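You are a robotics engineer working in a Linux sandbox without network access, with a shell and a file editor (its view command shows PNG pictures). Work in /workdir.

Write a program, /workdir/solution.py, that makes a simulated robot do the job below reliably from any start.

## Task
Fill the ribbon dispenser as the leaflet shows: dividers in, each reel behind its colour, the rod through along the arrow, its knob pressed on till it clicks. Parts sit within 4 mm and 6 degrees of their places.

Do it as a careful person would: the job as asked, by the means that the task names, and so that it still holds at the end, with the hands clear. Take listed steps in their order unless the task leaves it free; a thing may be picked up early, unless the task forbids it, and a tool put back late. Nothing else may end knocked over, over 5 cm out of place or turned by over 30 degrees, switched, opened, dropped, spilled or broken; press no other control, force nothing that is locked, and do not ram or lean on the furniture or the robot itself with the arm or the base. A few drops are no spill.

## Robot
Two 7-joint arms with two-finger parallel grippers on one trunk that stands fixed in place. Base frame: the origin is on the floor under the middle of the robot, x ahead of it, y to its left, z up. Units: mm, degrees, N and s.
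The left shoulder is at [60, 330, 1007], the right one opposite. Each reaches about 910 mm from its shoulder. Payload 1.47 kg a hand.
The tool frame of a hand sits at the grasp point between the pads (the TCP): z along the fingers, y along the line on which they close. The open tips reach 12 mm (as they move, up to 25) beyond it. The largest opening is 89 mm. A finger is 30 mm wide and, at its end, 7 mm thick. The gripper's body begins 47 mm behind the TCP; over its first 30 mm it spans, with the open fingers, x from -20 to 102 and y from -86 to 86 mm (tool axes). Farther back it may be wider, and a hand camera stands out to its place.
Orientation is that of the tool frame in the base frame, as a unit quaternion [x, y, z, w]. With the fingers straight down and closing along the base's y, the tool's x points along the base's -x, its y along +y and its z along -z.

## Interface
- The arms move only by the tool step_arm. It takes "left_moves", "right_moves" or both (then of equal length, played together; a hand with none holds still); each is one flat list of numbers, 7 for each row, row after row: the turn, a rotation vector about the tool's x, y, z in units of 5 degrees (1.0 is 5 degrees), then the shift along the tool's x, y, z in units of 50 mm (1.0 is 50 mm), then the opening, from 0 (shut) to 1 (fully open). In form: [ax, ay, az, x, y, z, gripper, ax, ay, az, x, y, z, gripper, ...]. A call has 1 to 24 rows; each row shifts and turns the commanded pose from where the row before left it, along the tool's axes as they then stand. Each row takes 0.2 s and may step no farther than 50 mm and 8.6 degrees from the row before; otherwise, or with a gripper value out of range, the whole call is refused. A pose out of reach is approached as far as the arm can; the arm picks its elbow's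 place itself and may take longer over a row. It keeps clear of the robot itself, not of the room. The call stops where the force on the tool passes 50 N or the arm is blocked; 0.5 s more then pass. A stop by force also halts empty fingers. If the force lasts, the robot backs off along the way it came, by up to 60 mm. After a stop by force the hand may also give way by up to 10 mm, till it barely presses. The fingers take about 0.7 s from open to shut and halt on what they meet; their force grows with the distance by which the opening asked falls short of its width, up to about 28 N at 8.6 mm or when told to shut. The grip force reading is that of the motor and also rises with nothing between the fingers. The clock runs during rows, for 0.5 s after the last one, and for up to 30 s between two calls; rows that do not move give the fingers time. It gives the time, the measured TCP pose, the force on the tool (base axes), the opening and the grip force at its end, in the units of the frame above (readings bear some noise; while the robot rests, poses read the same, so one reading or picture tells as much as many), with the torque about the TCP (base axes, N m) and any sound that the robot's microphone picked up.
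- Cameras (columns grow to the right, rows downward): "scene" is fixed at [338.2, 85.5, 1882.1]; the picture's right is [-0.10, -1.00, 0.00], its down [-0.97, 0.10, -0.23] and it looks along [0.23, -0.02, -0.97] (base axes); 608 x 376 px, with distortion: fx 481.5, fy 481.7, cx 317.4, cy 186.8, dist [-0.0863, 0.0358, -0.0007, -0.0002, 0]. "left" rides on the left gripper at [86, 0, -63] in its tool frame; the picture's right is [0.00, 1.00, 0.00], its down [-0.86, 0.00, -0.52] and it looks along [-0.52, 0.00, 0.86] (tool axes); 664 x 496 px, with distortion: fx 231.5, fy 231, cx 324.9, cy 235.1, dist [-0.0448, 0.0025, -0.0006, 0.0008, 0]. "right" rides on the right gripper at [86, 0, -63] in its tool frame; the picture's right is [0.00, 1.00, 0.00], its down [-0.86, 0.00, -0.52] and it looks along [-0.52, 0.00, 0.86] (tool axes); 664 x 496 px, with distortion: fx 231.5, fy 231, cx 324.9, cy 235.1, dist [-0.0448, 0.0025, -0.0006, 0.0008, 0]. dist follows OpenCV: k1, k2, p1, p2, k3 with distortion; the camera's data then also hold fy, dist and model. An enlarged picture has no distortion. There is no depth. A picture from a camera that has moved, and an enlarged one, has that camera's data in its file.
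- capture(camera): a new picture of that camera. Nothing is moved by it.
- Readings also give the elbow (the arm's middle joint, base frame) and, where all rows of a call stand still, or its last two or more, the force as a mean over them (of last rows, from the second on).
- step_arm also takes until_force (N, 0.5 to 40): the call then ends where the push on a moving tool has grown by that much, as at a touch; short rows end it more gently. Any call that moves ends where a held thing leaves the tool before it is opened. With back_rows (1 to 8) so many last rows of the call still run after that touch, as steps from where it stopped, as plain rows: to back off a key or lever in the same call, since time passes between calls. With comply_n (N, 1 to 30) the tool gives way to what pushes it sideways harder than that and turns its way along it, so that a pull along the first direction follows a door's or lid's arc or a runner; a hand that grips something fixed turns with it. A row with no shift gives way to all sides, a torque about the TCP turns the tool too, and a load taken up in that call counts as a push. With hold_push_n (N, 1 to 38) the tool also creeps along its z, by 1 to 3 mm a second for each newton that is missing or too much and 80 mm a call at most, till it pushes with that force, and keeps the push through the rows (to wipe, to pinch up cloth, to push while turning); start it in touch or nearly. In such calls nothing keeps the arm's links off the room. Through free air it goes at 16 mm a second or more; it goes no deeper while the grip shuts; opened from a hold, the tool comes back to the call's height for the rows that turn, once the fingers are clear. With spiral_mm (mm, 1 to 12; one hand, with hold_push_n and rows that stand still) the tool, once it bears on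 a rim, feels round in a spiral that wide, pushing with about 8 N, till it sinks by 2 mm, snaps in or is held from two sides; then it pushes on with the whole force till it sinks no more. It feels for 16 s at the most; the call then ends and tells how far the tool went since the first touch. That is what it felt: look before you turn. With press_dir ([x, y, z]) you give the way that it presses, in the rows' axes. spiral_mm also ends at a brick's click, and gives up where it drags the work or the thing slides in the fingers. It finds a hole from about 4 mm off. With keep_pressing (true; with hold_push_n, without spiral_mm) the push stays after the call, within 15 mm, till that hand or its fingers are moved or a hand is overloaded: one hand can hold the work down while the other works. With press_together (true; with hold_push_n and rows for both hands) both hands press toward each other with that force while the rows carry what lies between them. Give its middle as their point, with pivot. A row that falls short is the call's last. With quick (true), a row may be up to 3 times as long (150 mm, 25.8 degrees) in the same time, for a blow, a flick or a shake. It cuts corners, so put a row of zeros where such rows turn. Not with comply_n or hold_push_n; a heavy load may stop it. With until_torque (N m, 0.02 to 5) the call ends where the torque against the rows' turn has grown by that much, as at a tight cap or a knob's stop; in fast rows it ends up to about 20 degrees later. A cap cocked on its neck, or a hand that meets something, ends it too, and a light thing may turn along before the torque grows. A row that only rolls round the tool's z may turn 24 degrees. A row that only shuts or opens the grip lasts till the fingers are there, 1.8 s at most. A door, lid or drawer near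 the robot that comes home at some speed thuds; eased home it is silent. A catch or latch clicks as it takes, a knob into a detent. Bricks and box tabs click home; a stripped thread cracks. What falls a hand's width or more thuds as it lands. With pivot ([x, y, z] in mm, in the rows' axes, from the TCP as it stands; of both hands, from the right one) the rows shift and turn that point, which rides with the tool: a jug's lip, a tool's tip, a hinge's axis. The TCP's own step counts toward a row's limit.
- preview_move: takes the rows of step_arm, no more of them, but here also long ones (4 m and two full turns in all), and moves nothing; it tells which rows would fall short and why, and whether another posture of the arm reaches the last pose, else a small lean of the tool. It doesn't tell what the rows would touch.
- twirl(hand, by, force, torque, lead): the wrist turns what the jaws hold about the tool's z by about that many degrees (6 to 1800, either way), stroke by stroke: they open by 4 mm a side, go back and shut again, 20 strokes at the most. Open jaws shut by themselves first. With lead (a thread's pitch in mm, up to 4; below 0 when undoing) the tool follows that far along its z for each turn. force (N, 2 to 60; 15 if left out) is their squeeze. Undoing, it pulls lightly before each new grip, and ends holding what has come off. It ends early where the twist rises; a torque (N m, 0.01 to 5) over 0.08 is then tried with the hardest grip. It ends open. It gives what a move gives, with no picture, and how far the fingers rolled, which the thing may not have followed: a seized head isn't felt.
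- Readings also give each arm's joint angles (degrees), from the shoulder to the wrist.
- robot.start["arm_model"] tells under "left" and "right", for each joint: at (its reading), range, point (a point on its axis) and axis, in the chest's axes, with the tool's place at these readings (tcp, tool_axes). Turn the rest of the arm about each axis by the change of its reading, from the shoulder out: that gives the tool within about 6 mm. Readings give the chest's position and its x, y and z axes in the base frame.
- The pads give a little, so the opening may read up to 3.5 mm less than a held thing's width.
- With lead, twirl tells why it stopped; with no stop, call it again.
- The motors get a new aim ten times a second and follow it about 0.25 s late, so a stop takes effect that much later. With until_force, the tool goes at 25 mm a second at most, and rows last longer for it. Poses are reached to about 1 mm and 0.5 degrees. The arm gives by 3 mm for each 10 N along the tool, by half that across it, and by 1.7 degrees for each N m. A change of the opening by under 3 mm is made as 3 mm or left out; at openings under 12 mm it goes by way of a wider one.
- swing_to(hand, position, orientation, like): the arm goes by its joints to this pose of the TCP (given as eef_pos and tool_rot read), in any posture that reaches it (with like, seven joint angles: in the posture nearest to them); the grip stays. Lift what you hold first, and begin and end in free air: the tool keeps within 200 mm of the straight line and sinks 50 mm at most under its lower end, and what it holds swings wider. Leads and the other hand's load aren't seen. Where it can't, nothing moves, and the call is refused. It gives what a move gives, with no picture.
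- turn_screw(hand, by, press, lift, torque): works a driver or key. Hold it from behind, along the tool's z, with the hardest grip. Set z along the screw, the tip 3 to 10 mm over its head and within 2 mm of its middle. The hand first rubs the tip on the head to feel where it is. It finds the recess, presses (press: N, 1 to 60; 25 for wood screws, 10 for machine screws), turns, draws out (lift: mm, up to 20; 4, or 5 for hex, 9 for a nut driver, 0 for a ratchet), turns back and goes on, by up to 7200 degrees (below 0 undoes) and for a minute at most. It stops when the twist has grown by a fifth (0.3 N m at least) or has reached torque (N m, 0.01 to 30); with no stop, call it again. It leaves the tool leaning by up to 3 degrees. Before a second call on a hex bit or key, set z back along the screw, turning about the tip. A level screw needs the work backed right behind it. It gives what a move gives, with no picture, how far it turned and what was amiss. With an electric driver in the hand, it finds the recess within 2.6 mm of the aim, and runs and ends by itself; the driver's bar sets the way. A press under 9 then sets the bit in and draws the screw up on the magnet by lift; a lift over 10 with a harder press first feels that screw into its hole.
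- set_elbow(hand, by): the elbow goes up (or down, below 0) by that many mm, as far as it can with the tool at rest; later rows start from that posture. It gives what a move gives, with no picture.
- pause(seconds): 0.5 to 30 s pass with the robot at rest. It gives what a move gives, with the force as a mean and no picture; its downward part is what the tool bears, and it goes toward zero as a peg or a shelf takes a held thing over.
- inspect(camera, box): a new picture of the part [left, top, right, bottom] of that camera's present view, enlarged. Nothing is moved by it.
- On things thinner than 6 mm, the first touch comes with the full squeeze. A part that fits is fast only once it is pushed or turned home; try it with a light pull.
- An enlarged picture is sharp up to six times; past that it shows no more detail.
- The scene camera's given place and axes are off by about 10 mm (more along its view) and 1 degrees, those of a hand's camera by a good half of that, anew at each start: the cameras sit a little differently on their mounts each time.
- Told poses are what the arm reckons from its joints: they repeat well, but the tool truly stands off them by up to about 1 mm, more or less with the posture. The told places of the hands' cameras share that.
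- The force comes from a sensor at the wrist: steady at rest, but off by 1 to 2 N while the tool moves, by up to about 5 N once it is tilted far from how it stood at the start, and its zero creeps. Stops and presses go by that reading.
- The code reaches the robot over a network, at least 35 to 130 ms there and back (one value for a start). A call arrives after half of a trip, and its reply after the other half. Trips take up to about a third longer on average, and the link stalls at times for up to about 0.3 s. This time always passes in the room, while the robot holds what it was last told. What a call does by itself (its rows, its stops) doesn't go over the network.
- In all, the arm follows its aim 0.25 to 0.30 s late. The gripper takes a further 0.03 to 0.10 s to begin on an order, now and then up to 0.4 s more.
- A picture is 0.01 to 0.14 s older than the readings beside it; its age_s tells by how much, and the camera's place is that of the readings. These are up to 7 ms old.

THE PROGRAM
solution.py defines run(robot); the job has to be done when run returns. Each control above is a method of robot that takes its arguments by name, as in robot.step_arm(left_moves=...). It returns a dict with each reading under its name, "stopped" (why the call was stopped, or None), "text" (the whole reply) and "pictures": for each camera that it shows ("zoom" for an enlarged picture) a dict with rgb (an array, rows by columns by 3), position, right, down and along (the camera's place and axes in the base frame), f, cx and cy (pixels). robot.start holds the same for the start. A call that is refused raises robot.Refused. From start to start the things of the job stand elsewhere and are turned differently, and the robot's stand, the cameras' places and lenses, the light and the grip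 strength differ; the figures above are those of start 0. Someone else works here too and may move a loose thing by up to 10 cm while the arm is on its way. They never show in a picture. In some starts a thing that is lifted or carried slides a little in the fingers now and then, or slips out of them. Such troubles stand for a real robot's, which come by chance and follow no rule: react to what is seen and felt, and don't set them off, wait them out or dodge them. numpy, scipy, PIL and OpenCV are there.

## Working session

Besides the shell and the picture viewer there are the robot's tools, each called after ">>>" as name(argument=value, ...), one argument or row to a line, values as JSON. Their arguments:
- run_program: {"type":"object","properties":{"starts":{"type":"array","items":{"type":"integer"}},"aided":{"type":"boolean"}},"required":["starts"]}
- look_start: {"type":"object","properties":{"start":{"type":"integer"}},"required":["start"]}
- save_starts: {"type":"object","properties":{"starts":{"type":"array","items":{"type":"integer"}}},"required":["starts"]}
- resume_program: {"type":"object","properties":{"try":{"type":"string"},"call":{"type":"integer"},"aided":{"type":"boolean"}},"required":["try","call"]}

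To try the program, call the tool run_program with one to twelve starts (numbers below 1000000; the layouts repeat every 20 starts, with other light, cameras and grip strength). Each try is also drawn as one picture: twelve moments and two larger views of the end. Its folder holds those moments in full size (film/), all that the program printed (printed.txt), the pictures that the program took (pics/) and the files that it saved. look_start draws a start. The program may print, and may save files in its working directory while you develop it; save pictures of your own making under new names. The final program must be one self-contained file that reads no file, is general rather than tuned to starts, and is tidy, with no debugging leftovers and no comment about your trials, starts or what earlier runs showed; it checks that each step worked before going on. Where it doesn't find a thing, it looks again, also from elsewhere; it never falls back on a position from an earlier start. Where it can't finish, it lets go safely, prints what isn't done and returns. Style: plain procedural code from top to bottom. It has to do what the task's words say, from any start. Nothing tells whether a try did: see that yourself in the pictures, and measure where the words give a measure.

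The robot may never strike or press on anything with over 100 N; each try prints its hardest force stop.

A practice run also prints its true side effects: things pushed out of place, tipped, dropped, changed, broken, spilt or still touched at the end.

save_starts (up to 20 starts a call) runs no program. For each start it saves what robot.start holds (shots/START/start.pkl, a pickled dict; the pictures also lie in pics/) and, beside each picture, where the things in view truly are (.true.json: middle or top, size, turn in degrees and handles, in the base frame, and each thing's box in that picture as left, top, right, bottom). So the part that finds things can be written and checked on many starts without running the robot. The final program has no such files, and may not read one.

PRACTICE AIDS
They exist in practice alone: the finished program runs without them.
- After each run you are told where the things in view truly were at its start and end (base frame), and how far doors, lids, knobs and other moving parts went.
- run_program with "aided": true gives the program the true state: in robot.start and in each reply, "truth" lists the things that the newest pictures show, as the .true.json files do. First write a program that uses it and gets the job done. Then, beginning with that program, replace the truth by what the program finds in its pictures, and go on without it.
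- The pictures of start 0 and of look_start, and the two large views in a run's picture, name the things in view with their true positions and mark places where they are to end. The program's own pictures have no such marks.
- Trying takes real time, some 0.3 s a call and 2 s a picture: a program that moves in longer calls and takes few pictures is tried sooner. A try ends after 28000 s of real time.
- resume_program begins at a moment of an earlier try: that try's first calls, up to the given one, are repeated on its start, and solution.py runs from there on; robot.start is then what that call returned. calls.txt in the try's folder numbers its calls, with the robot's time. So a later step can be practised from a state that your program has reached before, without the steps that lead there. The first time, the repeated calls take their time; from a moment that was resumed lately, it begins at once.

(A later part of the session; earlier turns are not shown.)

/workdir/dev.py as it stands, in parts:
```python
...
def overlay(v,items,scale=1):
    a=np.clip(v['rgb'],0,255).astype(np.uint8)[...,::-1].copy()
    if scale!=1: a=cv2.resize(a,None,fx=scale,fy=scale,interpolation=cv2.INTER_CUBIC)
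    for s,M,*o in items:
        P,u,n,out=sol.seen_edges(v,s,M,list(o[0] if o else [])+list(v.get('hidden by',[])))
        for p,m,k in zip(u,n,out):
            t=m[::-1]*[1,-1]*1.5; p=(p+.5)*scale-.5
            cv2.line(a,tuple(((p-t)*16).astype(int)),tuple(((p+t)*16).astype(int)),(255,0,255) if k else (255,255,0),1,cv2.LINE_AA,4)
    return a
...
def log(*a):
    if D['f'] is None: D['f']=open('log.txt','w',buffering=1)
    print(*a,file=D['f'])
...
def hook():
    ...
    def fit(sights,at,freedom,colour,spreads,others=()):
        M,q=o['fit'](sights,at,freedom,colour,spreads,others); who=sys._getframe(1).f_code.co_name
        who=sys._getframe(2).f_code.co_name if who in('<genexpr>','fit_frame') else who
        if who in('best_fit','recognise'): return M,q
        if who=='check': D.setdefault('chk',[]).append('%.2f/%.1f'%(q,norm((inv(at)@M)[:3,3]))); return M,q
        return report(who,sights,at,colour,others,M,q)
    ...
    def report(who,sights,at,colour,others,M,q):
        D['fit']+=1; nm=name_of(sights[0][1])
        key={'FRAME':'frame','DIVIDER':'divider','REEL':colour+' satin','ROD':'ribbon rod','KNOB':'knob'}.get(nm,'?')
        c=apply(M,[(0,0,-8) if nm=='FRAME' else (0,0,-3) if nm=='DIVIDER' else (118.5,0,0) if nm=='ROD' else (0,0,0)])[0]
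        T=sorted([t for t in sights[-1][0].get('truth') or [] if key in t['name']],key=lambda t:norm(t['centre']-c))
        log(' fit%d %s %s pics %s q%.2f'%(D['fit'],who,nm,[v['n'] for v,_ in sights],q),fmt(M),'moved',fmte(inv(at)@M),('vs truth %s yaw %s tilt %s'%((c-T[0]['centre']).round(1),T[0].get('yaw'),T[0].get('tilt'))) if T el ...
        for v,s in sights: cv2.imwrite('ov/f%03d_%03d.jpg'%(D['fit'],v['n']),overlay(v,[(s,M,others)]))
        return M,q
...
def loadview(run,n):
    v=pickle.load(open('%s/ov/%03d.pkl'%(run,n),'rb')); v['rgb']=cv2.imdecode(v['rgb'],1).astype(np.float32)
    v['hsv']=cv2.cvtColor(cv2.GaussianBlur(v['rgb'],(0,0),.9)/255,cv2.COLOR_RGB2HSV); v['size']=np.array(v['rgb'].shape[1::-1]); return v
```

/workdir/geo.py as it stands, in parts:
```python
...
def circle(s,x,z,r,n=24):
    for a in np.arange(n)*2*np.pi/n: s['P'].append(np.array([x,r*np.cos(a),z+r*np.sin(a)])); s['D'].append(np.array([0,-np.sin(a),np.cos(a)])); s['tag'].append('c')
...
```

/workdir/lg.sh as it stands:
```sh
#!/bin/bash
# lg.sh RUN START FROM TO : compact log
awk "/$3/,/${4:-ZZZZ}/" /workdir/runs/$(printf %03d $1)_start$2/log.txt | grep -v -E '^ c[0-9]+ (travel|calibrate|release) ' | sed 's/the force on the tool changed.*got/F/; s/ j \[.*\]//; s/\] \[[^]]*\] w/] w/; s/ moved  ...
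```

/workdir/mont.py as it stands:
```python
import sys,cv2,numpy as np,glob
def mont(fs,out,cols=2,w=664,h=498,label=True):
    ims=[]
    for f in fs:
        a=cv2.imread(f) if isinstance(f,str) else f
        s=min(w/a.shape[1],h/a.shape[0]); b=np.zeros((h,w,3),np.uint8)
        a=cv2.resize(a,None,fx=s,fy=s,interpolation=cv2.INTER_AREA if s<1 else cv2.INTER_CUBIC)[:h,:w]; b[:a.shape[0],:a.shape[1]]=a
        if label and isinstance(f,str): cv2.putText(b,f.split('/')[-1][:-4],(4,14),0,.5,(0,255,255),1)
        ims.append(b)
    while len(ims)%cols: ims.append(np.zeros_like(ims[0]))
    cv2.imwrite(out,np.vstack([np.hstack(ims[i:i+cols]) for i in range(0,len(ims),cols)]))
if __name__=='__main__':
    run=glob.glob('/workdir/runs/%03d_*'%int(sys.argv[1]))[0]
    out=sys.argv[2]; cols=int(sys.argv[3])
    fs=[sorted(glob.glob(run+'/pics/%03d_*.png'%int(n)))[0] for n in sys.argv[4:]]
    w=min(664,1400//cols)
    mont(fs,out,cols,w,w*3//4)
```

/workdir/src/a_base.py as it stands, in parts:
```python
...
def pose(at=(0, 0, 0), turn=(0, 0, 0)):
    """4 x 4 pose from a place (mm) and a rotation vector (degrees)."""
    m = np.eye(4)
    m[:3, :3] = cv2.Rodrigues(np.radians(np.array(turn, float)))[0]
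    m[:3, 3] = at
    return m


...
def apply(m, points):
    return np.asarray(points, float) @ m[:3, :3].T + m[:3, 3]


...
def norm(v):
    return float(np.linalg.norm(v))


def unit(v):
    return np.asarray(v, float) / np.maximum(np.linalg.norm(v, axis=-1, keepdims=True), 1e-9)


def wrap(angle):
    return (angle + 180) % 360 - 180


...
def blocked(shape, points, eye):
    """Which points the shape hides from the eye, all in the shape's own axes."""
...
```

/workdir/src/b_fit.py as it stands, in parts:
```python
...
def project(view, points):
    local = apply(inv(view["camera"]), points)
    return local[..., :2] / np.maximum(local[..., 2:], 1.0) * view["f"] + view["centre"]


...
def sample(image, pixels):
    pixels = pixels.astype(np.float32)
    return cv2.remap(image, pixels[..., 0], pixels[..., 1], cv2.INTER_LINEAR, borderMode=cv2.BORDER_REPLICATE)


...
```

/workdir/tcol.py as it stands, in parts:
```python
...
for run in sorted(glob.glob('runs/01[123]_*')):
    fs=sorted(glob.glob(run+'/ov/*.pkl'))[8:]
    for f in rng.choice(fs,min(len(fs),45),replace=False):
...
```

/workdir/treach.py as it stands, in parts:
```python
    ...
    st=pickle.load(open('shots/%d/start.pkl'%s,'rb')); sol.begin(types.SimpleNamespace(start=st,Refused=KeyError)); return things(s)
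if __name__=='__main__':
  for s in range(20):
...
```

View /workdir/my/a.png

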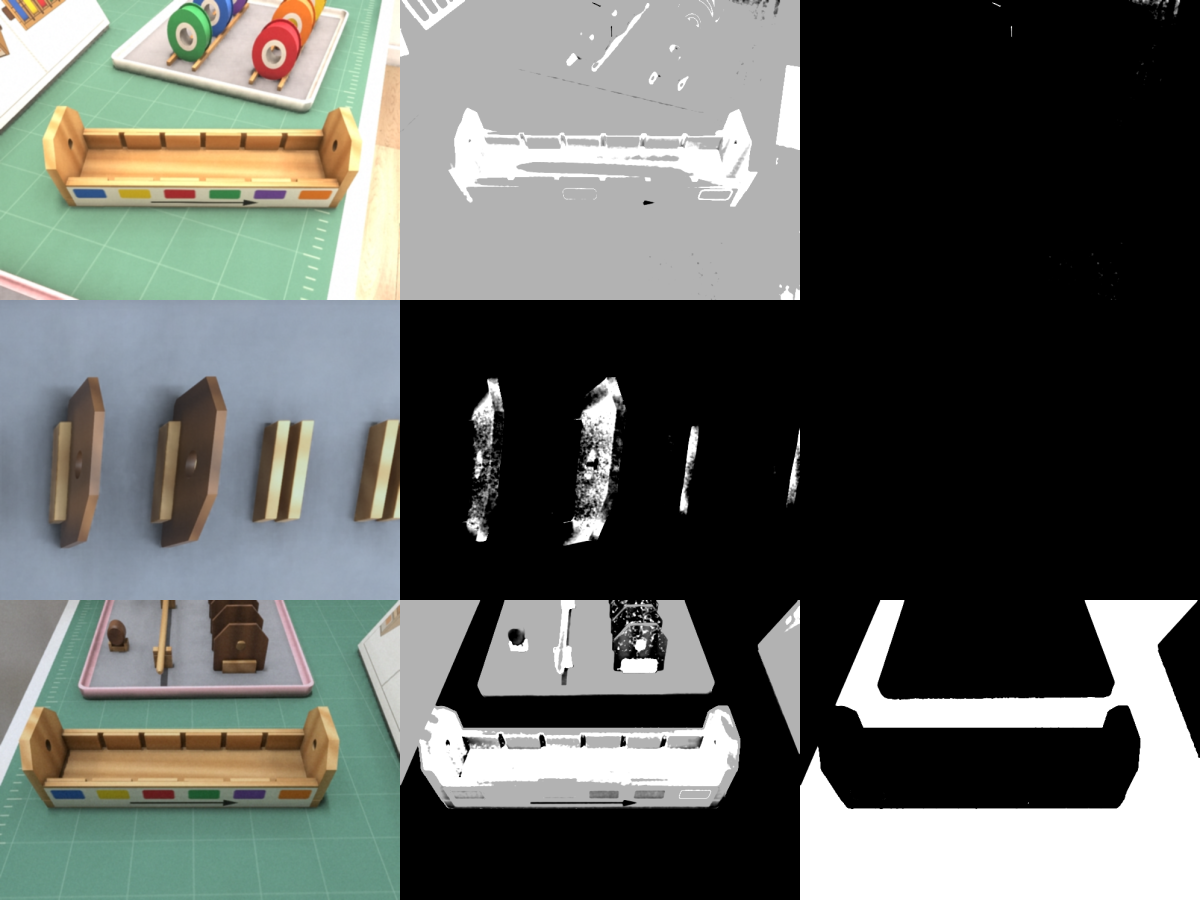

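```bash
cd /workdir; cat > t17.py <<'E'
import dev,glob
from dev import *
from multiprocessing import Pool
def one(run):
    out={}
    fs=sorted(glob.glob(run+'/ov/*.pkl'))[8:]
    for f in fs[:70]:
        v=loadview(run,int(f.split('/')[-1][:-4])); h=v['hsv'][::4,::4]; r=v['rgb'][::4,::4]
        m=(abs(h[...,0]-158)<32)&(h[...,1]>.14)&(h[...,1]<.5)&(h[...,2]>.2)
        if m.mean()>.15: out.setdefault(v['hand'],[]).append([*np.median(h[m],0),*np.log(np.median(r[m]/r[m][:,1:2],0)[[0,2]])])
    return run,out
for run,out in Pool(8).map(one,sorted(glob.glob('runs/01[45]_*'))):
    s=run[5:]
    for h in HANDS:
        a=np.array(out.get(h,[[0]*5])); s+=' | %s n%d hue %s sat %s val %s'%(h[0],len(a),np.percentile(a[:,0],[0,50,100]).astype(int),np.percentile(a[:,1],[0,50,100]),np.percentile(a[:,2],[0,100]))
    print(s.replace('0.','.'))
E
python t17.py; nproc
```

```text
014_start0 | l n28 hue [152 154 156] sat [.29 .31 .31] val [.48 .66] | r n29 hue [159 160 162] sat [.28 .3  .32] val [.51 .68]
014_start10 | l n36 hue [152 154 156] sat [.29 .31 .33] val [.55 .7 ] | r n21 hue [154 155 157] sat [.3  .31 .32] val [.55 .67]
014_start12 | l n26 hue [153 155 156] sat [.3  .31 .32] val [.53 .68] | r n32 hue [154 156 157] sat [.29 .31 .32] val [.48 .77]
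014_start14 | l n4 hue [152 153 153] sat [.28 .28 .29] val [.64 .8 ] | r n9 hue [159 160 160] sat [.29 .29 .3 ] val [.56 .7 ]
014_start2 | l n32 hue [155 156 157] sat [.3  .31 .33] val [.48 .65] | r n25 hue [155 156 157] sat [.31 .32 .34] val [.4  .65]
014_start3 | l n31 hue [154 156 157] sat [.29 .31 .32] val [.54 .76] | r n27 hue [159 162 162] sat [.29 .3  .32] val [.39 .63]
014_start4 | l n33 hue [152 155 157] sat [.28 .3  .31] val [.55 .71] | r n26 hue [155 156 159] sat [.29 .3  .33] val [.53 .78]
014_start7 | l n30 hue [150 153 154] sat [.29 .3  .31] val [.55 .72] | r n28 hue [152 154 155] sat [.29 .3  .33] val [.52 .72]
015_start0 | l n32 hue [152 154 156] sat [.29 .31 .31] val [.51 .7 ] | r n26 hue [159 159 161] sat [.28 .3  .3 ] val [.54 .68]
015_start11 | l n18 hue [155 155 155] sat [.31 .32 .33] val [.48 .55] | r n18 hue [156 157 157] sat [.32 .32 .33] val [.48 .57]
015_start13 | l n30 hue [163 165 166] sat [.33 .35 .37] val [.47 .8 ] | r n12 hue [166 167 168] sat [.31 .32 .33] val [.59 .76]
015_start14 | l n34 hue [149 152 153] sat [.28 .28 .29] val [.64 .82] | r n27 hue [157 159 160] sat [.28 .29 .3 ] val [.49 .75]
015_start15 | l n31 hue [137 137 138] sat [.25 .26 .27] val [.6  .82] | r n22 hue [133 154 154] sat [.23 .3  .3 ] val [.53 .65]
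015_start2 | l n42 hue [155 156 156] sat [.3  .32 .32] val [.52 .66] | r n15 hue [156 157 157] sat [.31 .32 .32] val [.49 .64]
015_start4 | l n28 hue [152 155 156] sat [.28 .3  .31] val [.55 .69] | r n30 hue [155 156 160] sat [.29 .3  .33] val [.54 .76]
015_start5 | l n30 hue [152 154 156] sat [.29 .3  .31] val [.5  .68] | r n29 hue [153 154 155] sat [.29 .3  .31] val [.6  .76]
015_start6 | l n18 hue [161 161 161] sat [.3  .3  .31] val [.57 .71] | r n18 hue [157 157 157] sat [.3  .31 .32] val [.5  .61]
015_start7 | l n28 hue [149 152 153] sat [.28 .29 .3 ] val [.56 .71] | r n31 hue [152 153 155] sat [.29 .3  .33] val [.49 .72]
015_start8 | l n31 hue [151 152 153] sat [.29 .3  .31] val [.52 .66] | r n26 hue [148 151 152] sat [.27 .28 .31] val [.37 .7 ]
015_start9 | l n18 hue [153 154 155] sat [.31 .31 .32] val [.5 .6] | r n18 hue [155 155 156] sat [.31 .31 .31] val [.5  .59]
2
```

```bash
cd /workdir; cat > tcol.py <<'E'
import dev,glob,pickle
from dev import *
from multiprocessing import Pool
MAT=cv2.cvtColor(np.float32([[[155,.31,1]]]),cv2.COLOR_HSV2RGB)[0,0]
def cast(run):
    out={}
    for f in sorted(glob.glob(run+'/ov/*.pkl'))[8:40]:
        v=loadview(run,int(f.split('/')[-1][:-4])); h=v['hsv'][::4,::4]; r=v['rgb'][::4,::4]
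        m=(abs(h[...,0]-155)<40)&(h[...,1]>.12)&(h[...,1]<.5)&(h[...,2]>.2)
        if m.mean()>.15: c=np.median(r[m],0)/MAT; out.setdefault(v['hand'],[]).append(c/c.mean())
    return {h:np.median(a,0).astype(np.float32) for h,a in out.items()}
CAST={}
def view(run,n):
    if run not in CAST:
        p=run+'/cast.pkl'
        if not os.path.exists(p): pickle.dump(cast(run),open(p,'wb'))
        CAST[run]=pickle.load(open(p,'rb'))
    v=loadview(run,n); v['rgb']=v['rgb']/CAST[run].get(v['hand'],np.ones(3,np.float32)); v['hsv']=cv2.cvtColor(cv2.GaussianBlur(v['rgb'],(0,0),.9)/255,cv2.COLOR_RGB2HSV); return v
def tpose(t):
    c=np.array(t['centre']); n=t['name']
    if 'divider' in n and t['tilt']<4: return DIVIDER,pose(c+(0,0,3),(0,0,t['yaw'])),'divider'
    if 'knob' in n and abs(t['tilt']-90)<4: return KNOB,pose(c,(0,0,-90)),'knob'
    if 'frame' in n: return FRAME,pose(c+(0,0,8),(0,0,t['yaw'])),'frame'
    if 'ribbon rod' in n: return ROD,pose(c,(0,0,-90+wrap(2*t['yaw'])/2))@pose((-118.3,0,0)),'rod'
    if 'satin' in n and abs(t['tilt']-90)<4: return REEL,pose(c,(0,0,t['yaw']+90)),n.split()[0]
def one(run):
    rng=np.random.default_rng(0); out={}; U=lambda a,b:rng.uniform(a,b,30); K=lambda:rng.choice([-1,1],30); C=lambda a:np.full(30,a)
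    fs=sorted(glob.glob(run+'/ov/*.pkl'))[8:]
    for f in rng.choice(fs,min(len(fs),70),replace=False):
        v=view(run,int(f.split('/')[-1][:-4]))
        things=[p for p in map(tpose,v['truth']) if p]; eye=v['camera'][:3,3]
        for i,(s,M,k) in enumerate(things):
            zoom=v['f']/norm(M[:3,3]-eye)
            if zoom<2 and k!='frame': continue
            M=fit([(v,s)],M,(1,1,1,.1,.1,1),{'divider':'brown','knob':'brown','rod':'timber'}.get(k,k),(1.3,.8,.5,.3))[0]
            e=apply(inv(M),eye); d=unit(e); a=np.arctan2(e[2],e[1])+U(-.9,.9); G={}
            if k=='frame': G={'frame floor':np.c_[U(-108,108),U(-22,22),C(-25.9)],'frame top':np.c_[K()*U(114,118),U(-19,19),C(20.1)],'frame end':np.c_[K()*rng.choice([111.9,120.1],30),K()*U(9,25),U(-8,5)]}
            elif k=='divider':
                G={'div top':np.c_[U(-.6,.6),U(-13,13),C(20.1)],'div shoulder':np.c_[U(-.6,.6),C(23*np.sign(e[1])),C(13.1)]}
                if abs(d[0])>.25: G['div face']=np.c_[np.sign(e[0])*C(2.1),K()*U(9,22),U(-6,8)]
            elif k=='knob': G={'knob':np.c_[U(-6,6),11.1*np.cos(a),11.1*np.sin(a)]}
            elif k=='rod': G={'head':np.c_[U(-14,-4),11.1*np.cos(a),11.1*np.sin(a)],'shaft':np.c_[U(50,200),4.1*np.cos(a*0+np.arctan2(e[2],e[1])),4.1*np.sin(a*0+np.arctan2(e[2],e[1]))]}
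            else:
                G={k:np.c_[U(-6,6),23.6*np.cos(a),23.6*np.sin(a)]}
                if abs(d[0])>.25: b=U(0,3.14); G[k+' face']=np.c_[np.sign(e[0])*C(10.1),20*np.cos(b),20*np.sin(b)]
            for g,P in G.items():
                W=apply(M,P); u=project(v,W); ok=((u>5)&(u<v['size']-5)).all(1)
                for j,(s2,M2) in enumerate([(a,b) for a,b,_ in things]+v['hidden by']):
                    if j==i: M2=M
                    ok[ok]=~blocked(s2,apply(inv(M2),W[ok]),apply(inv(M2),eye))
                if ok.sum()>10: h=sample(v['hsv'],u[ok][None])[0]; h[:,0]=wrap(h[:,0]-130)+130; out.setdefault(g,[]).append((*np.median(h,0),int(run[5:8]),int(run.split('start')[1]),v['n']))
    return out
if __name__=='__main__':
    out={}
    for o in Pool(2).map(one,sorted(glob.glob('runs/01[45]_*'))):
        for k,a in o.items(): out.setdefault(k,[]).extend(a)
    pickle.dump(out,open('my/col.pkl','wb'))
    for k,a in sorted(out.items()):
        a=np.array(a); print(k,len(a),np.percentile(a[:,0],[2,10,50,90,98]).round().astype(int),*[str(np.percentile(a[:,i],[2,10,50,90,98])).replace('0.','.') for i in (1,2)])
E
time python tcol.py
```

```text
blue 77 [217 218 219 222 224] [.33 .38 .63 .67 .68] [.29 .39 .85 .96 1.  ]
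blue face 30 [218 219 219 222 223] [.54 .56 .65 .67 .68] [.18 .23 .49 .7  .74]
div face 215 [ 17  23  26 220 271] [.4  .43 .51 .63 .75] [.15 .22 .29 .42 .55]
div shoulder 610 [20 22 24 26 28] [.32 .39 .46 .51 .54] [.26 .3  .44 .62 .71]
div top 587 [19 21 23 25 26] [.24 .29 .39 .47 .54] [.05 .09 .51 .68 .73]
frame end 359 [28 29 32 40 51] [.3  .39 .55 .6  .61] [.32 .4  .53 .69 .79]
frame floor 400 [28 29 32 35 43] [.31 .35 .41 .47 .5 ] [.38 .53 .76 .92 .94]
frame top 708 [31 34 40 62 78] [.19 .23 .32 .41 .46] [.65 .77 .9  .96 .99]
green 58 [128 130 135 137 139] [.31 .35 .47 .54 .55] [.22 .29 .57 .73 .81]
green face 25 [125 128 132 134 136] [.4  .46 .53 .56 .57] [.24 .33 .4  .54 .57]
head 31 [ 21  21  23 224 225] [.05 .05 .4  .48 .5 ] [.07 .09 .37 .6  .61]
knob 74 [22 22 23 24 24] [.39 .4  .46 .51 .53] [.38 .41 .51 .59 .63]
orange 75 [19 20 24 29 39] [.33 .53 .69 .75 .78] [.35 .43 .77 .95 .97]
orange face 59 [23 24 25 26 26] [.75 .77 .79 .8  .81] [.47 .49 .62 .77 .83]
purple 51 [266 268 270 272 272] [.33 .36 .49 .5  .51] [.26 .32 .63 .89 .93]
purple face 35 [267 267 270 273 275] [.45 .46 .48 .51 .51] [.19 .36 .46 .65 .72]
red 60 [-4 -4 -3  0  3] [.44 .48 .65 .7  .71] [.27 .37 .78 .92 .96]
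red face 26 [-3 -3 -1  3 17] [.33 .52 .71 .73 .75] [.4  .42 .5  .73 .77]
shaft 47 [ 33  33  37 223 225] [.04 .05 .39 .46 .47] [.6  .64 .87 .94 .95]
yellow 46 [45 46 49 60 65] [.37 .51 .7  .79 .8 ] [.37 .47 .78 .96 .99]
yellow face 21 [43 46 48 50 50] [.4  .45 .77 .8  .81] [.28 .42 .61 .84 .88]
real	0m53.200s
user	1m34.718s
sys	0m2.944s
```

```bash
cd /workdir; cat > t18.py <<'E'
import pickle,numpy as np,cv2
c=pickle.load(open('my/col.pkl','rb'))
cols={'div face':(0,0,200),'div shoulder':(0,120,255),'div top':(200,0,200),'knob':(0,0,0),'head':(90,90,90),'frame end':(0,160,0),'frame floor':(200,120,0),'frame top':(200,200,0),'shaft':(255,0,0),'orange':(0,200,200),'orange face':(0,200,200)}
im=np.full((420,1290,3),255,np.uint8)
for p,(i,j,lo,hi) in enumerate(((0,1,14,44),(0,2,14,44),(1,2,0,1))):
    for k,col in cols.items():
        for r in c[k]:
            x=(r[i]-lo)/(hi-lo)
            if 0<x<1: cv2.circle(im,(int(p*430+20+400*x),int(405-400*r[j])),2,col,-1)
    for t in np.linspace(0,1,11 if p==2 else 7):
        cv2.putText(im,'%g'%round(lo+t*(hi-lo),1),(int(p*430+12+400*t),418),0,.35,(0,0,0))
    for t in np.linspace(0,1,11): cv2.putText(im,'%.1f'%t,(p*430,int(408-400*t)),0,.35,(0,0,0))
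for n,(k,col) in enumerate(cols.items()): cv2.putText(im,k,(330,290+11*n),0,.38,col)
cv2.imwrite('my/a.png',im)
E
python t18.py
```

```text
(no output)
```

View /workdir/my/a.png

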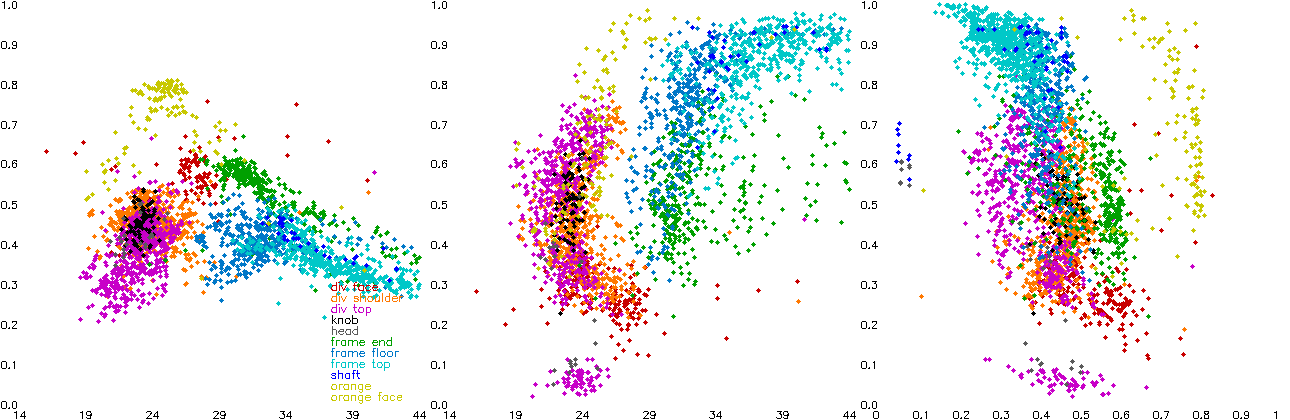

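```bash
cd /workdir; W=175 ./lg.sh 15 7 '>> start_rod' 'PRINT' | grep -v "^<<\|^>> find" | head -34; echo; W=150 ./lg.sh 15 5 '>> move_frame' '>> check' | grep -E "PRINT|TRUE.*frame|move_frame" | head -20
```

```text
>> start_rod rod
 fit87 recognise ROD pics [404] q0.87 [649.2 215.8 774.7|-0.0 -6.0 -77.3] vs [ -2.8 3.9 -14. ] yaw -14.0 tilt 88
>> take left rod
 fit88 take ROD pics [407] q0.33 [650.4 218.1 775.4|0.0 -7.4 -77.7] vs [ -2.5 6.3 -10.3] yaw -14.0 tilt 88
>> let_go
PRINT Trouble: the rod is not where it was.
>> start_rod rod
 fit91 recognise ROD pics [426] q0.92 [648.8 212.1 777.6|-0.1 -6.0 -77.0] vs [ -2.8 0.3 -11.1] yaw -14.0 tilt 88
>> take left rod
 fit92 take ROD pics [429] q0.42 [651.9 212.7 778.7|0.1 -6.3 -77.7] vs [-1.1 0.6 -9.2] yaw -14.0 tilt 88
>> let_go
PRINT Trouble: the rod is not where it was.
>> start_rod rod
 fit95 recognise ROD pics [448] q0.93 [648.7 212.3 777.6|-0.0 -5.9 -77.1] vs [ -2.9 0.4 -11.2] yaw -14.0 tilt 88
>> take left rod
 fit96 take ROD pics [451] q0.44 [651.6 213.0 779.0|0.1 -6.2 -77.7] vs [-1.3 0.9 -9.3] yaw -14.0 tilt 88
>> let_go
PRINT Trouble: the rod is not where it was.
>> start_rod rod
 fit99 recognise ROD pics [470] q0.92 [649.5 212.6 777.7|-0.0 -5.9 -77.2] vs [ -2.3 0.6 -11. ] yaw -14.0 tilt 88
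>> take left rod
 fit100 take ROD pics [473] q0.40 [651.7 213.1 779.1|0.0 -6.2 -77.6] vs [-1. 1.1 -9.2] yaw -14.0 tilt 88
>> let_go
PRINT Trouble: the rod is not where it was.
>> start_rod rod
 fit103 recognise ROD pics [492] q0.92 [649.2 212.7 777.7|-0.1 -5.9 -77.0] vs [ -2.3 0.8 -11.1] yaw -14.0 tilt 88
>> take left rod
 fit104 take ROD pics [495] q0.44 [651.6 213.1 779.0|0.1 -6.2 -77.7] vs [-1.2 1.1 -9.3] yaw -14.0 tilt 88
>> let_go
PRINT Trouble: the rod is not where it was.
>> start_rod rod
 fit107 recognise ROD pics [514] q0.89 [649.3 212.1 777.5|-0.0 -6.0 -77.2] vs [ -2.5 0.2 -11.2] yaw -14.0 tilt 88
>> take left rod
 fit108 take ROD pics [517] q0.41 [652.0 212.5 778.6|0.0 -6.4 -77.6] vs [-0.6 0.5 -9.2] yaw -14.0 tilt 88

>> move_frame
 c60 move_frame r: [ 460.6 -107.7 818.5] h7 err [-0.28 0.76 -0.1 ] w 88.9 F [-0.1, 0.0, -0.1] 
 c61 move_frame r: [ 460.7 -108.3 768.7] h7 err [-0.18 0.16 0.1 ] w 88.9 F [-0.1, 0.0, -0.1] 
 c62 move_frame r: [ 463.7 -107.5 775.4] h6 w 9.4 F [0.3, -1.2, 9.6] STOP
PRINT Trouble: the fingers did not shut on the frame.
 TRUE 70 dispenser frame [524.0, -134.0, 768.0] -173.0 0 was [ 461. -109. 768.]
>> move_frame
 c75 move_frame r: [ 524.1 -133.5 818.4] h6 err [-0.55 -0.24 -0.25] w 88.9 F [-0.2, 0.0, -0.2] 
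 c76 move_frame r: [ 524.9 -133.2 768.6] h6 err [ 0.25 0.06 -0.05] w 88.9 F [-0.2, 0.1, -0.2] 
 c77 move_frame r: [ 525. -133.2 768.8] h6 w 73.8 F [0.2, 0.1, -0.3] 
 c78 move_frame r: [ 494. -115.1 787.1] h7 err [ 0.42 -1.1 0.71] w 9.4 F [-0.4, 0.6, -0.3] STOP
PRINT Trouble: the frame slipped out.
 TRUE 86 dispenser frame [525.0, -144.0, 768.0] -172.0 0 was [ 524. -134. 768.]
>> move_frame
 c93 move_frame r: [ 524.9 -144. 818.7] h7 err [-0.12 -0.63 -0.02] w 88.9 F [-0.2, 0.1, -0.2] 
 c94 move_frame r: [ 524.7 -143.1 769.1] h7 err [-0.32 0.27 0.38] w 88.9 F [-0.1, 0.1, -0.2] 
 c95 move_frame r: [ 524.9 -143.1 769.2] h7 w 73.8 F [-0.7, 0.1, 1.6] 
 c96 move_frame r: [ 493.6 -113.6 785.8] h90 err [ 0.02 0.4 -0.59] w 73.8 F [-0.1, 0.1, -2.2] 
 c97 move_frame r: [ 494. -114. 769.7] h90 err [ 0.41 -0.2 2.61] w 73.8 F [-0.1, 0.1, -2.1] STOP
 TRUE 105 dispenser frame [494.0, -114.0, 768.0] -90.0 0 was [ 525. -144. 768.]
```

```bash
cd /workdir; grep -E "TRUE.*(rod|knob|pink)" runs/015_start7/log.txt | cut -c1-110; W=150 ./lg.sh 15 7 '>> clear_line' '>> start_rod' | grep -v "^<<\|^>> find" | head -20; python - <<'E'
from mont import mont
import glob
f=lambda s,n:sorted(glob.glob('runs/015_start%d/ov/f%03d_*.jpg'%(s,n)))[0]
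mont([f(7,87),f(7,88),sorted(glob.glob('runs/015_start7/film/*'))[-1]],'my/a.png',3,466,350)
E
```

```text
   TRUE 6 ribbon rod [644.0, 180.0, 763.0] 0.0 90 new
   TRUE 6 rod end knob [585.0, 140.0, 762.0] -82.0 90 new
   TRUE 6 pink parts tray [685.0, 180.0, 752.0] -90.0 0 new
   TRUE 389 ribbon rod [678.0, 97.0, 801.0] -14.0 88 was [644. 180. 763.]
   TRUE 389 rod end knob [692.0, -100.0, 820.0] -28.0 83 was [585. 140. 762.]
   TRUE 389 pink parts tray [714.0, 104.0, 783.0] -77.0 11 was [685. 180. 752.]
   TRUE 397 rod end knob [694.0, -103.0, 751.0] 30.0 90 was [ 692. -100.  820.]
>> clear_line knob
 fit81 recognise KNOB pics [371] q1.10 [583.7 140.1 759.4|0.0 -0.1 -90.3] vs [-1.3 0.1 -2.6] yaw -85.0 tilt 89
>> face_hole knob
 fit82 face_hole KNOB pics [374] q0.96 [584.5 139.6 761.0|0.0 -0.6 -90.0] vs [-0.5 -0.4 -1. ] yaw -85.0 tilt 89
 fit83 face_hole KNOB pics [380] q0.94 [585.3 141.4 763.4|-0.0 0.8 90.2] vs [0.3 1.4 1.4] yaw -85.0 tilt 89
>> free_spot left knob
>> free_spot left knob
>> free_spot right knob
>> take right knob
 fit84 take KNOB pics [384] q0.97 [585.1 141.2 762.8|0.0 -0.2 -90.1] vs [0.1 1.2 0.8] yaw -85.0 tilt 89
 c385 take r: [585.3 135.6 819.4] h-90 err [ 0.23 -0.14 -0.04] w 34.8 F [-0.3, -0.5, 0.4] 
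 c386 take r: [585.4 135.8 779.6] h-90 err [0.33 0.06 0.16] w 34.8 F [-0.5, -0.4, 0.1] 
 c387 take r: [585.1 135.6 779.7] h-90 w 24.0 F [-1.5, -1.4, 1.0] 
>> put_down right
 c388 carry r: [ 694.7 -104.5 839.3] h-60 err [-0.07 0.34 0.18] w 22.1 F [-0.2, -0.6, 0.1] 
 TRUE 389 ribbon rod [678.0, 97.0, 801.0] -14.0 88 was [644. 180. 763.]
 TRUE 389 rod end knob [692.0, -100.0, 820.0] -28.0 83 was [585. 140. 762.]
 TRUE 389 pink parts tray [714.0, 104.0, 783.0] -77.0 11 was [685. 180. 752.]
 fit85 regard KNOB pics [389] q0.50 [691.0 -97.9 820.3|-0.2 -0.0 -60.4] vs [-1. 2.1 0.3] yaw -28.0 tilt 83
 c390 put_down r: [ 695.5 -106.3 790.4] h-60 err [-0.19 0.32 -0.83] w 22.1 F [-0.8, -0.8, 0.3] 
```

View /workdir/my/a.png

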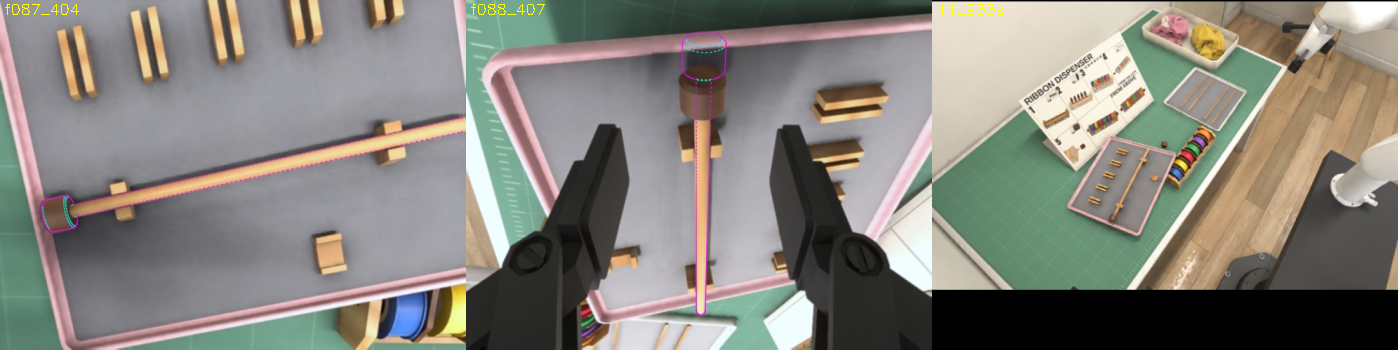

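```bash
cd /workdir; for f in runs/01[2345]_*/log.txt; do awk -v f=${f:5:11} '/>> take (right|left) knob/{p=1;next} p&&/ take KNOB/{k=$7" "$8" "$9} p&&/ c[0-9]+ take/{n++; if(n==3){print f,k,$0; p=0;n=0}} /PRINT/{p=0;n=0}' $f; done | sed 's/ j \[.*//; s/  */ /g' | cut -c1-130 | head -24; python - <<'E'
import dev
from dev import *
v=loadview('runs/015_start0',int(sorted(__import__('re').findall(r'recognise ROD pics \[(\d+)\]',open('runs/015_start0/log.txt').read()),key=int)[-1]))
import re
L=open('runs/015_start0/log.txt').read()
n=[int(a) for a in re.findall(r'face_hole KNOB pics \[(\d+)\]',L)]
mont([np.clip(loadview('runs/015_start0',k)['rgb'],0,255).astype(np.uint8)[...,::-1] for k in n[:3]],'my/a.png',3,440,330)
E
```

```text
013_start0/ [535.7 265.5 754.8|-175.4 c631 take l: [543.3 252.6 774.3] h-61 w 22.1 F [-1.5, -1.2, 3.1]
013_start10 [429.9 296.1 761.3|-0.0 c496 take r: [430. 281.1 778.8] h88 w 22.0 F [0.7, 0.4, 0.0]
013_start3/ [487.9 116.0 755.1|109.9 c487 take l: [485.8 129.9 774.5] h99 w 22.0 F [1.1, -0.3, 2.0]
014_start0/ [535.2 290.0 760.8|0.0 c378 take l: [535.2 290.1 776.5] h90 w 24.0 F [-1.0, -0.2, 0.0]
014_start12 [384.1 141.0 760.9|-0.0 c614 take r: [384.2 126.4 777.3] h91 w 22.9 F [1.3, 0.7, -0.5]
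014_start4/ [477.5 342.7 760.8|0.0 c376 take l: [477.1 342.8 776.9] h87 w 23.9 F [-1.5, -0.7, 0.4]
014_start4/ [640.7 120.5 750.9|-0.0 c472 take l: [640.5 120.3 767.2] h90 w 21.7 F [0.1, -1.0, 0.3]
014_start7/ [585.3 140.8 762.7|0.0 c403 take r: [585.3 135.1 779.9] h-90 w 24.0 F [-1.0, -0.8, 2.7]
014_start7/ [613.5 60.4 757.1|0.0 c502 take r: [605.9 66.3 775.2] h148 w 22.1 F [-0.7, -0.6, 3.5]
015_start0/ [534.8 291.3 760.9|0.0 c427 take l: [534.9 290.9 776.4] h-90 w 24.0 F [-0.3, -0.3, 0.1]
015_start0/ [660.0 -18.9 751.6|-0.0 c533 take r: [660.5 -33.4 768.9] h91 w 21.8 F [-0.1, -0.7, -0.1]
015_start2/ [435.3 290.0 761.5|-0.0 c523 take r: [435.2 276.4 778.3] h90 w 22.8 F [0.5, 0.4, 0.4]
015_start4/ [477.2 342.1 761.3|0.0 c376 take l: [477.5 342.4 779.2] h-93 w 21.7 F [-0.5, -0.3, 3.6]
015_start4/ [612.9 28.5 750.5|0.0 c474 take r: [611.9 14.3 767.6] h87 w 22.0 F [-0.3, 0.7, 0.1]
015_start5/ [385.1 138.4 761.1|0.0 c496 take r: [385.4 124. 777.4] h90 w 22.8 F [-0.3, -0.2, 1.3]
015_start7/ [585.1 141.2 762.8|0.0 c387 take r: [585.1 135.6 779.7] h-90 w 24.0 F [-1.5, -1.4, 1.0]
015_start8/ [535.0 189.4 761.6|-0.0 c399 take l: [535.4 188.6 779.1] h-91 w 21.6 F [-0.5, 0.2, 3.6]
015_start8/ [661.8 -20.6 751.6|0.0 c504 take r: [661.6 -35.4 768.4] h90 w 22.0 F [-1.0, -0.4, -0.1]
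```

View /workdir/my/a.png

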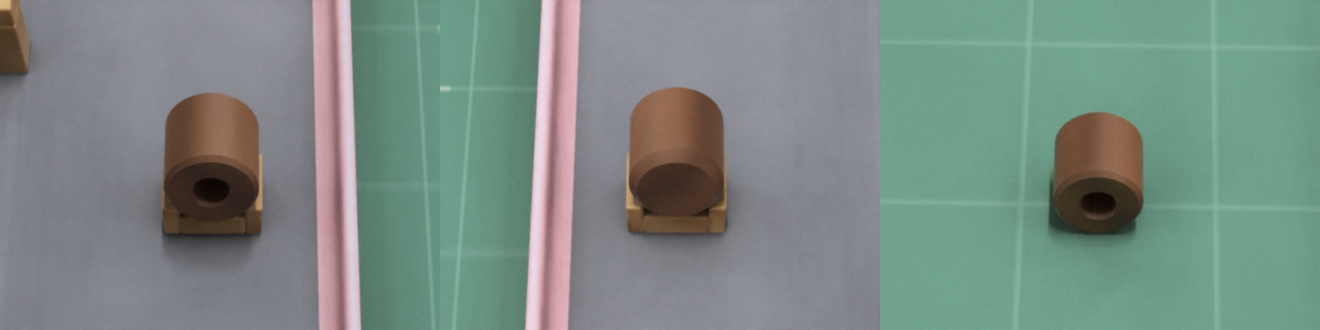

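```bash
cd /workdir; for k in divider reel rod; do for f in runs/01[45]_*/log.txt; do awk -v k="$k" '$0~">> take (right|left) .*"k{p=1;next} p&&/ c[0-9]+ take/{n++; if(n==3){print $0; p=0;n=0}} /PRINT/{p=0;n=0}' $f; done | sed 's/.* w //; s/ .*//' | sort -n | uniq -c | awk -v k=$k 'BEGIN{printf k": "}{printf "%s×%s ",$2,$1}'; echo; done; W=150 ./lg.sh 15 14 '>> insert_divider divider 2' 'does not sit' | grep -v "^>> let_go\|^<< check\|^>> check\|locate_frame\| find [lr]:" | head -48
```

```text
divider: 3.8×15 3.9×3 4.0×23 4.1×26 4.2×10 
reel: 51.1×15 51.2×13 51.3×12 51.4×3 51.5×9 51.6×20 51.7×27 
rod: 21.6×3 21.7×3 21.8×2 21.9×1 
>> insert_divider divider 2
>> find divider 2
 fit18 recognise DIVIDER pics [114] q0.92 [737.0 330.1 768.9|-0.2 -0.6 89.9] vs [ 0. 0.1 -2.1] yaw -90.0 tilt 0
<< find [737.0 330.1 768.9|-0.2 -0.6 89.9]
>> take left divider 2
 fit19 take DIVIDER pics [117] q0.96 [737.0 330.0 771.0|0.2 0.3 -90.4] vs [-0. -0. -0.] yaw -90.0 tilt 0
 c118 take l: [731. 330.8 827.7] h-1 err [ 0.2 0.88 -0.07] w 27.6 F [0.3, 0.0, -0.1] 
 c119 take l: [731.1 329.9 788. ] h-1 err [ 0.3 -0.02 0.23] w 27.6 F [0.1, 0.0, 0.0] 
 c120 take l: [731.1 329.9 787.9] h-1 w 4.0 F [0.1, 0.1, 0.1] 
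 ! call 122 stopped in row 7 (left hand): the held thing left the tool; the commanded pose is now the measured one []
 c122 carry l: [581.3 -9.7 853.2] h-0 err [-0.67 0.03 -0.17] w 0.0 F [0.3, -0.2, -0.3] STOP
PRINT Trouble: the divider 2 slipped out.
 TRUE 129 ribbon divider [589.0, 0.0, 781.0] -94.0 90 was [588. -50. 773.]
>> insert_divider divider 2
>> find divider 2
 fit21 recognise DIVIDER pics [135] q0.80 [590.6 -0.8 770.9|0.1 0.2 85.5] vs [ 1.6 -0.8 -13.1] yaw -94.0 tilt 90
<< find [590.6 -0.8 770.9|0.1 0.2 85.5]
>> take left divider 2
 fit22 take DIVIDER pics [140] q0.57 [590.8 -0.3 770.1|-0.1 -0.2 -94.7] vs [ 1.7 -0.3 -13.9] yaw -94.0 tilt 90
 c141 take l: [584.6 0.1 827.5] h-5 err [-0.08 -0.17 0.55] w 27.9 F [0.5, -0.1, -0.1] 
 c142 take l: [584.6 -0.3 786.7] h-5 err [-0.08 -0.57 -0.25] w 27.9 F [0.7, -0.4, 0.1] 
 c143 take l: [584.5 -0.4 786.7] h-4 w 4.0 F [0.3, -0.2, -0.1] 
 c144 carry l: [582.7 -12.9 853.3] h-0 err [ 0.37 -0.21 0.3 ] w 4.0 F [0.4, 0.2, -0.2] 
 c147 insert_divider l: [582.1 -12.9 820.6] h-0 err [-0.23 -0.22 -0.16] w 4.0 F [0.5, -0.2, -0.3] 
 TRUE 148 ribbon divider [587.0, -13.0, 815.0] -90.0 90 was [589. 0. 781.]
 fit24 insert_divider FRAME pics [148, 149] q0.80 [588.0 25.9 775.4|-0.0 -0.1 -90.2] vs [ 0. -0.1 -0.6] yaw -90.0 tilt 0
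 fit26 witness FRAME pics [150, 151] q0.85 [589.1 25.4 775.8|-0.0 -0.0 -90.2] vs [ 1.1 -0.6 -0.2] yaw -90.0 tilt 0
 fit27 regard DIVIDER pics [151] q0.30 [587.6 -13.0 809.4|-0.0 -0.3 -90.3] vs [ 0.6 0. -8.6] yaw -90.0 tilt 90
 c152 insert_divider l: [582.7 -11.5 806.7] h-0 err [0.3 0.54 0.05] w 4.0 F [0.5, -0.1, -0.5] 
 ! call 153 stopped in row 10 (left hand): F []
 c153 insert_divider l: [582.2 -12. 786.6] h-0 err [-0.19 0.07 0.95] w 4.0 F [0.4, -0.2, -0.1] STOP
 TRUE 162 ribbon divider [587.0, -12.0, 781.0] -90.0 90 was [589. 0. 781.]
>> insert_divider divider 2
>> find divider 2
 fit29 recognise DIVIDER pics [168] q0.81 [585.7 -12.4 782.7|90.5 -0.2 -90.3] vs [ 1.7 -0.4 1.7] yaw -90.0 tilt 90
 fit30 recognise DIVIDER pics [168, 170] q0.82 [585.0 -12.3 781.9|90.2 0.0 -90.3] vs [ 1. -0.3 0.9] yaw -90.0 tilt 90
<< find [585.0 -12.3 781.9|90.2 0.0 -90.3]
PRINT Trouble: the divider 2 lies where no hand can take it.
>> insert_divider divider 2
>> find divider 2
 fit32 recognise DIVIDER pics [181] q0.81 [586.1 -12.3 783.6|90.7 -0.0 -90.3] vs [ 2.1 -0.3 2.6] yaw -90.0 tilt 90
 fit33 recognise DIVIDER pics [181, 183] q0.80 [584.8 -12.3 782.0|90.3 -0.0 -90.3] vs [ 0.8 -0.3 1. ] yaw -90.0 tilt 90
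<< find [584.8 -12.3 782.0|90.3 -0.0 -90.3]
PRINT Trouble: the divider 2 lies where no hand can take it.
>> insert_divider divider 2
>> find divider 2
 fit35 recognise DIVIDER pics [194] q0.87 [587.9 -12.4 770.2|0.0 -0.1 89.8] vs [ 0.9 -0.4 -13.8] yaw -90.0 tilt 90
<< find [587.9 -12.4 770.2|0.0 -0.1 89.8]
```

```bash
cd /workdir; grep -E "held thing left" -A2 runs/0*/log.txt | grep -E "left the tool|PRINT| c[0-9]" | sed 's/runs.//; s/.log.txt//; s/the held thing left.*//; s/ err .* w / w /; s/ F .*//' | cut -c1-120 | head -50
```

```text
011_start10:   ! call 57 stopped (left hand): 
011_start10- c58 travel l: [464.7 -42.9 849.3] h0 w 0.0
013_start10:   ! call 86 stopped in row 6 (left hand): 
013_start10- c86 carry l: [567.1 285.6 854.1] h-1 w 0.0
013_start10-PRINT Trouble: the divider 1 slipped out.
013_start10:   ! call 229 stopped in row 6 (left hand): 
013_start10- c229 carry l: [571.7 429.  854.2] h-0 w 0.0
013_start10-PRINT Trouble: the divider 5 slipped out.
013_start2:   ! call 62 stopped in row 6 (left hand): 
013_start2- c62 move_frame l: [545.   25.6 786.7] h-5 w 9.5
013_start2-PRINT Trouble: the frame slipped out.
014_start10:   ! call 218 stopped in row 6 (left hand): 
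014_start10- c218 carry l: [574.3 233.  853.8] h-1 w 0.0
014_start10-PRINT Trouble: the divider 5 slipped out.
015_start14:   ! call 122 stopped in row 7 (left hand): 
015_start14- c122 carry l: [581.3  -9.7 853.2] h-0 w 0.0
015_start5:   ! call 78 stopped in row 6 (right hand): 
015_start5- c78 move_frame r: [ 494.  -115.1  787.1] h7 w 9.4
015_start8:   ! call 84 stopped in row 6 (left hand): 
015_start8- c84 carry l: [675.3 171.7 852.9] h-0 w 0.0
```

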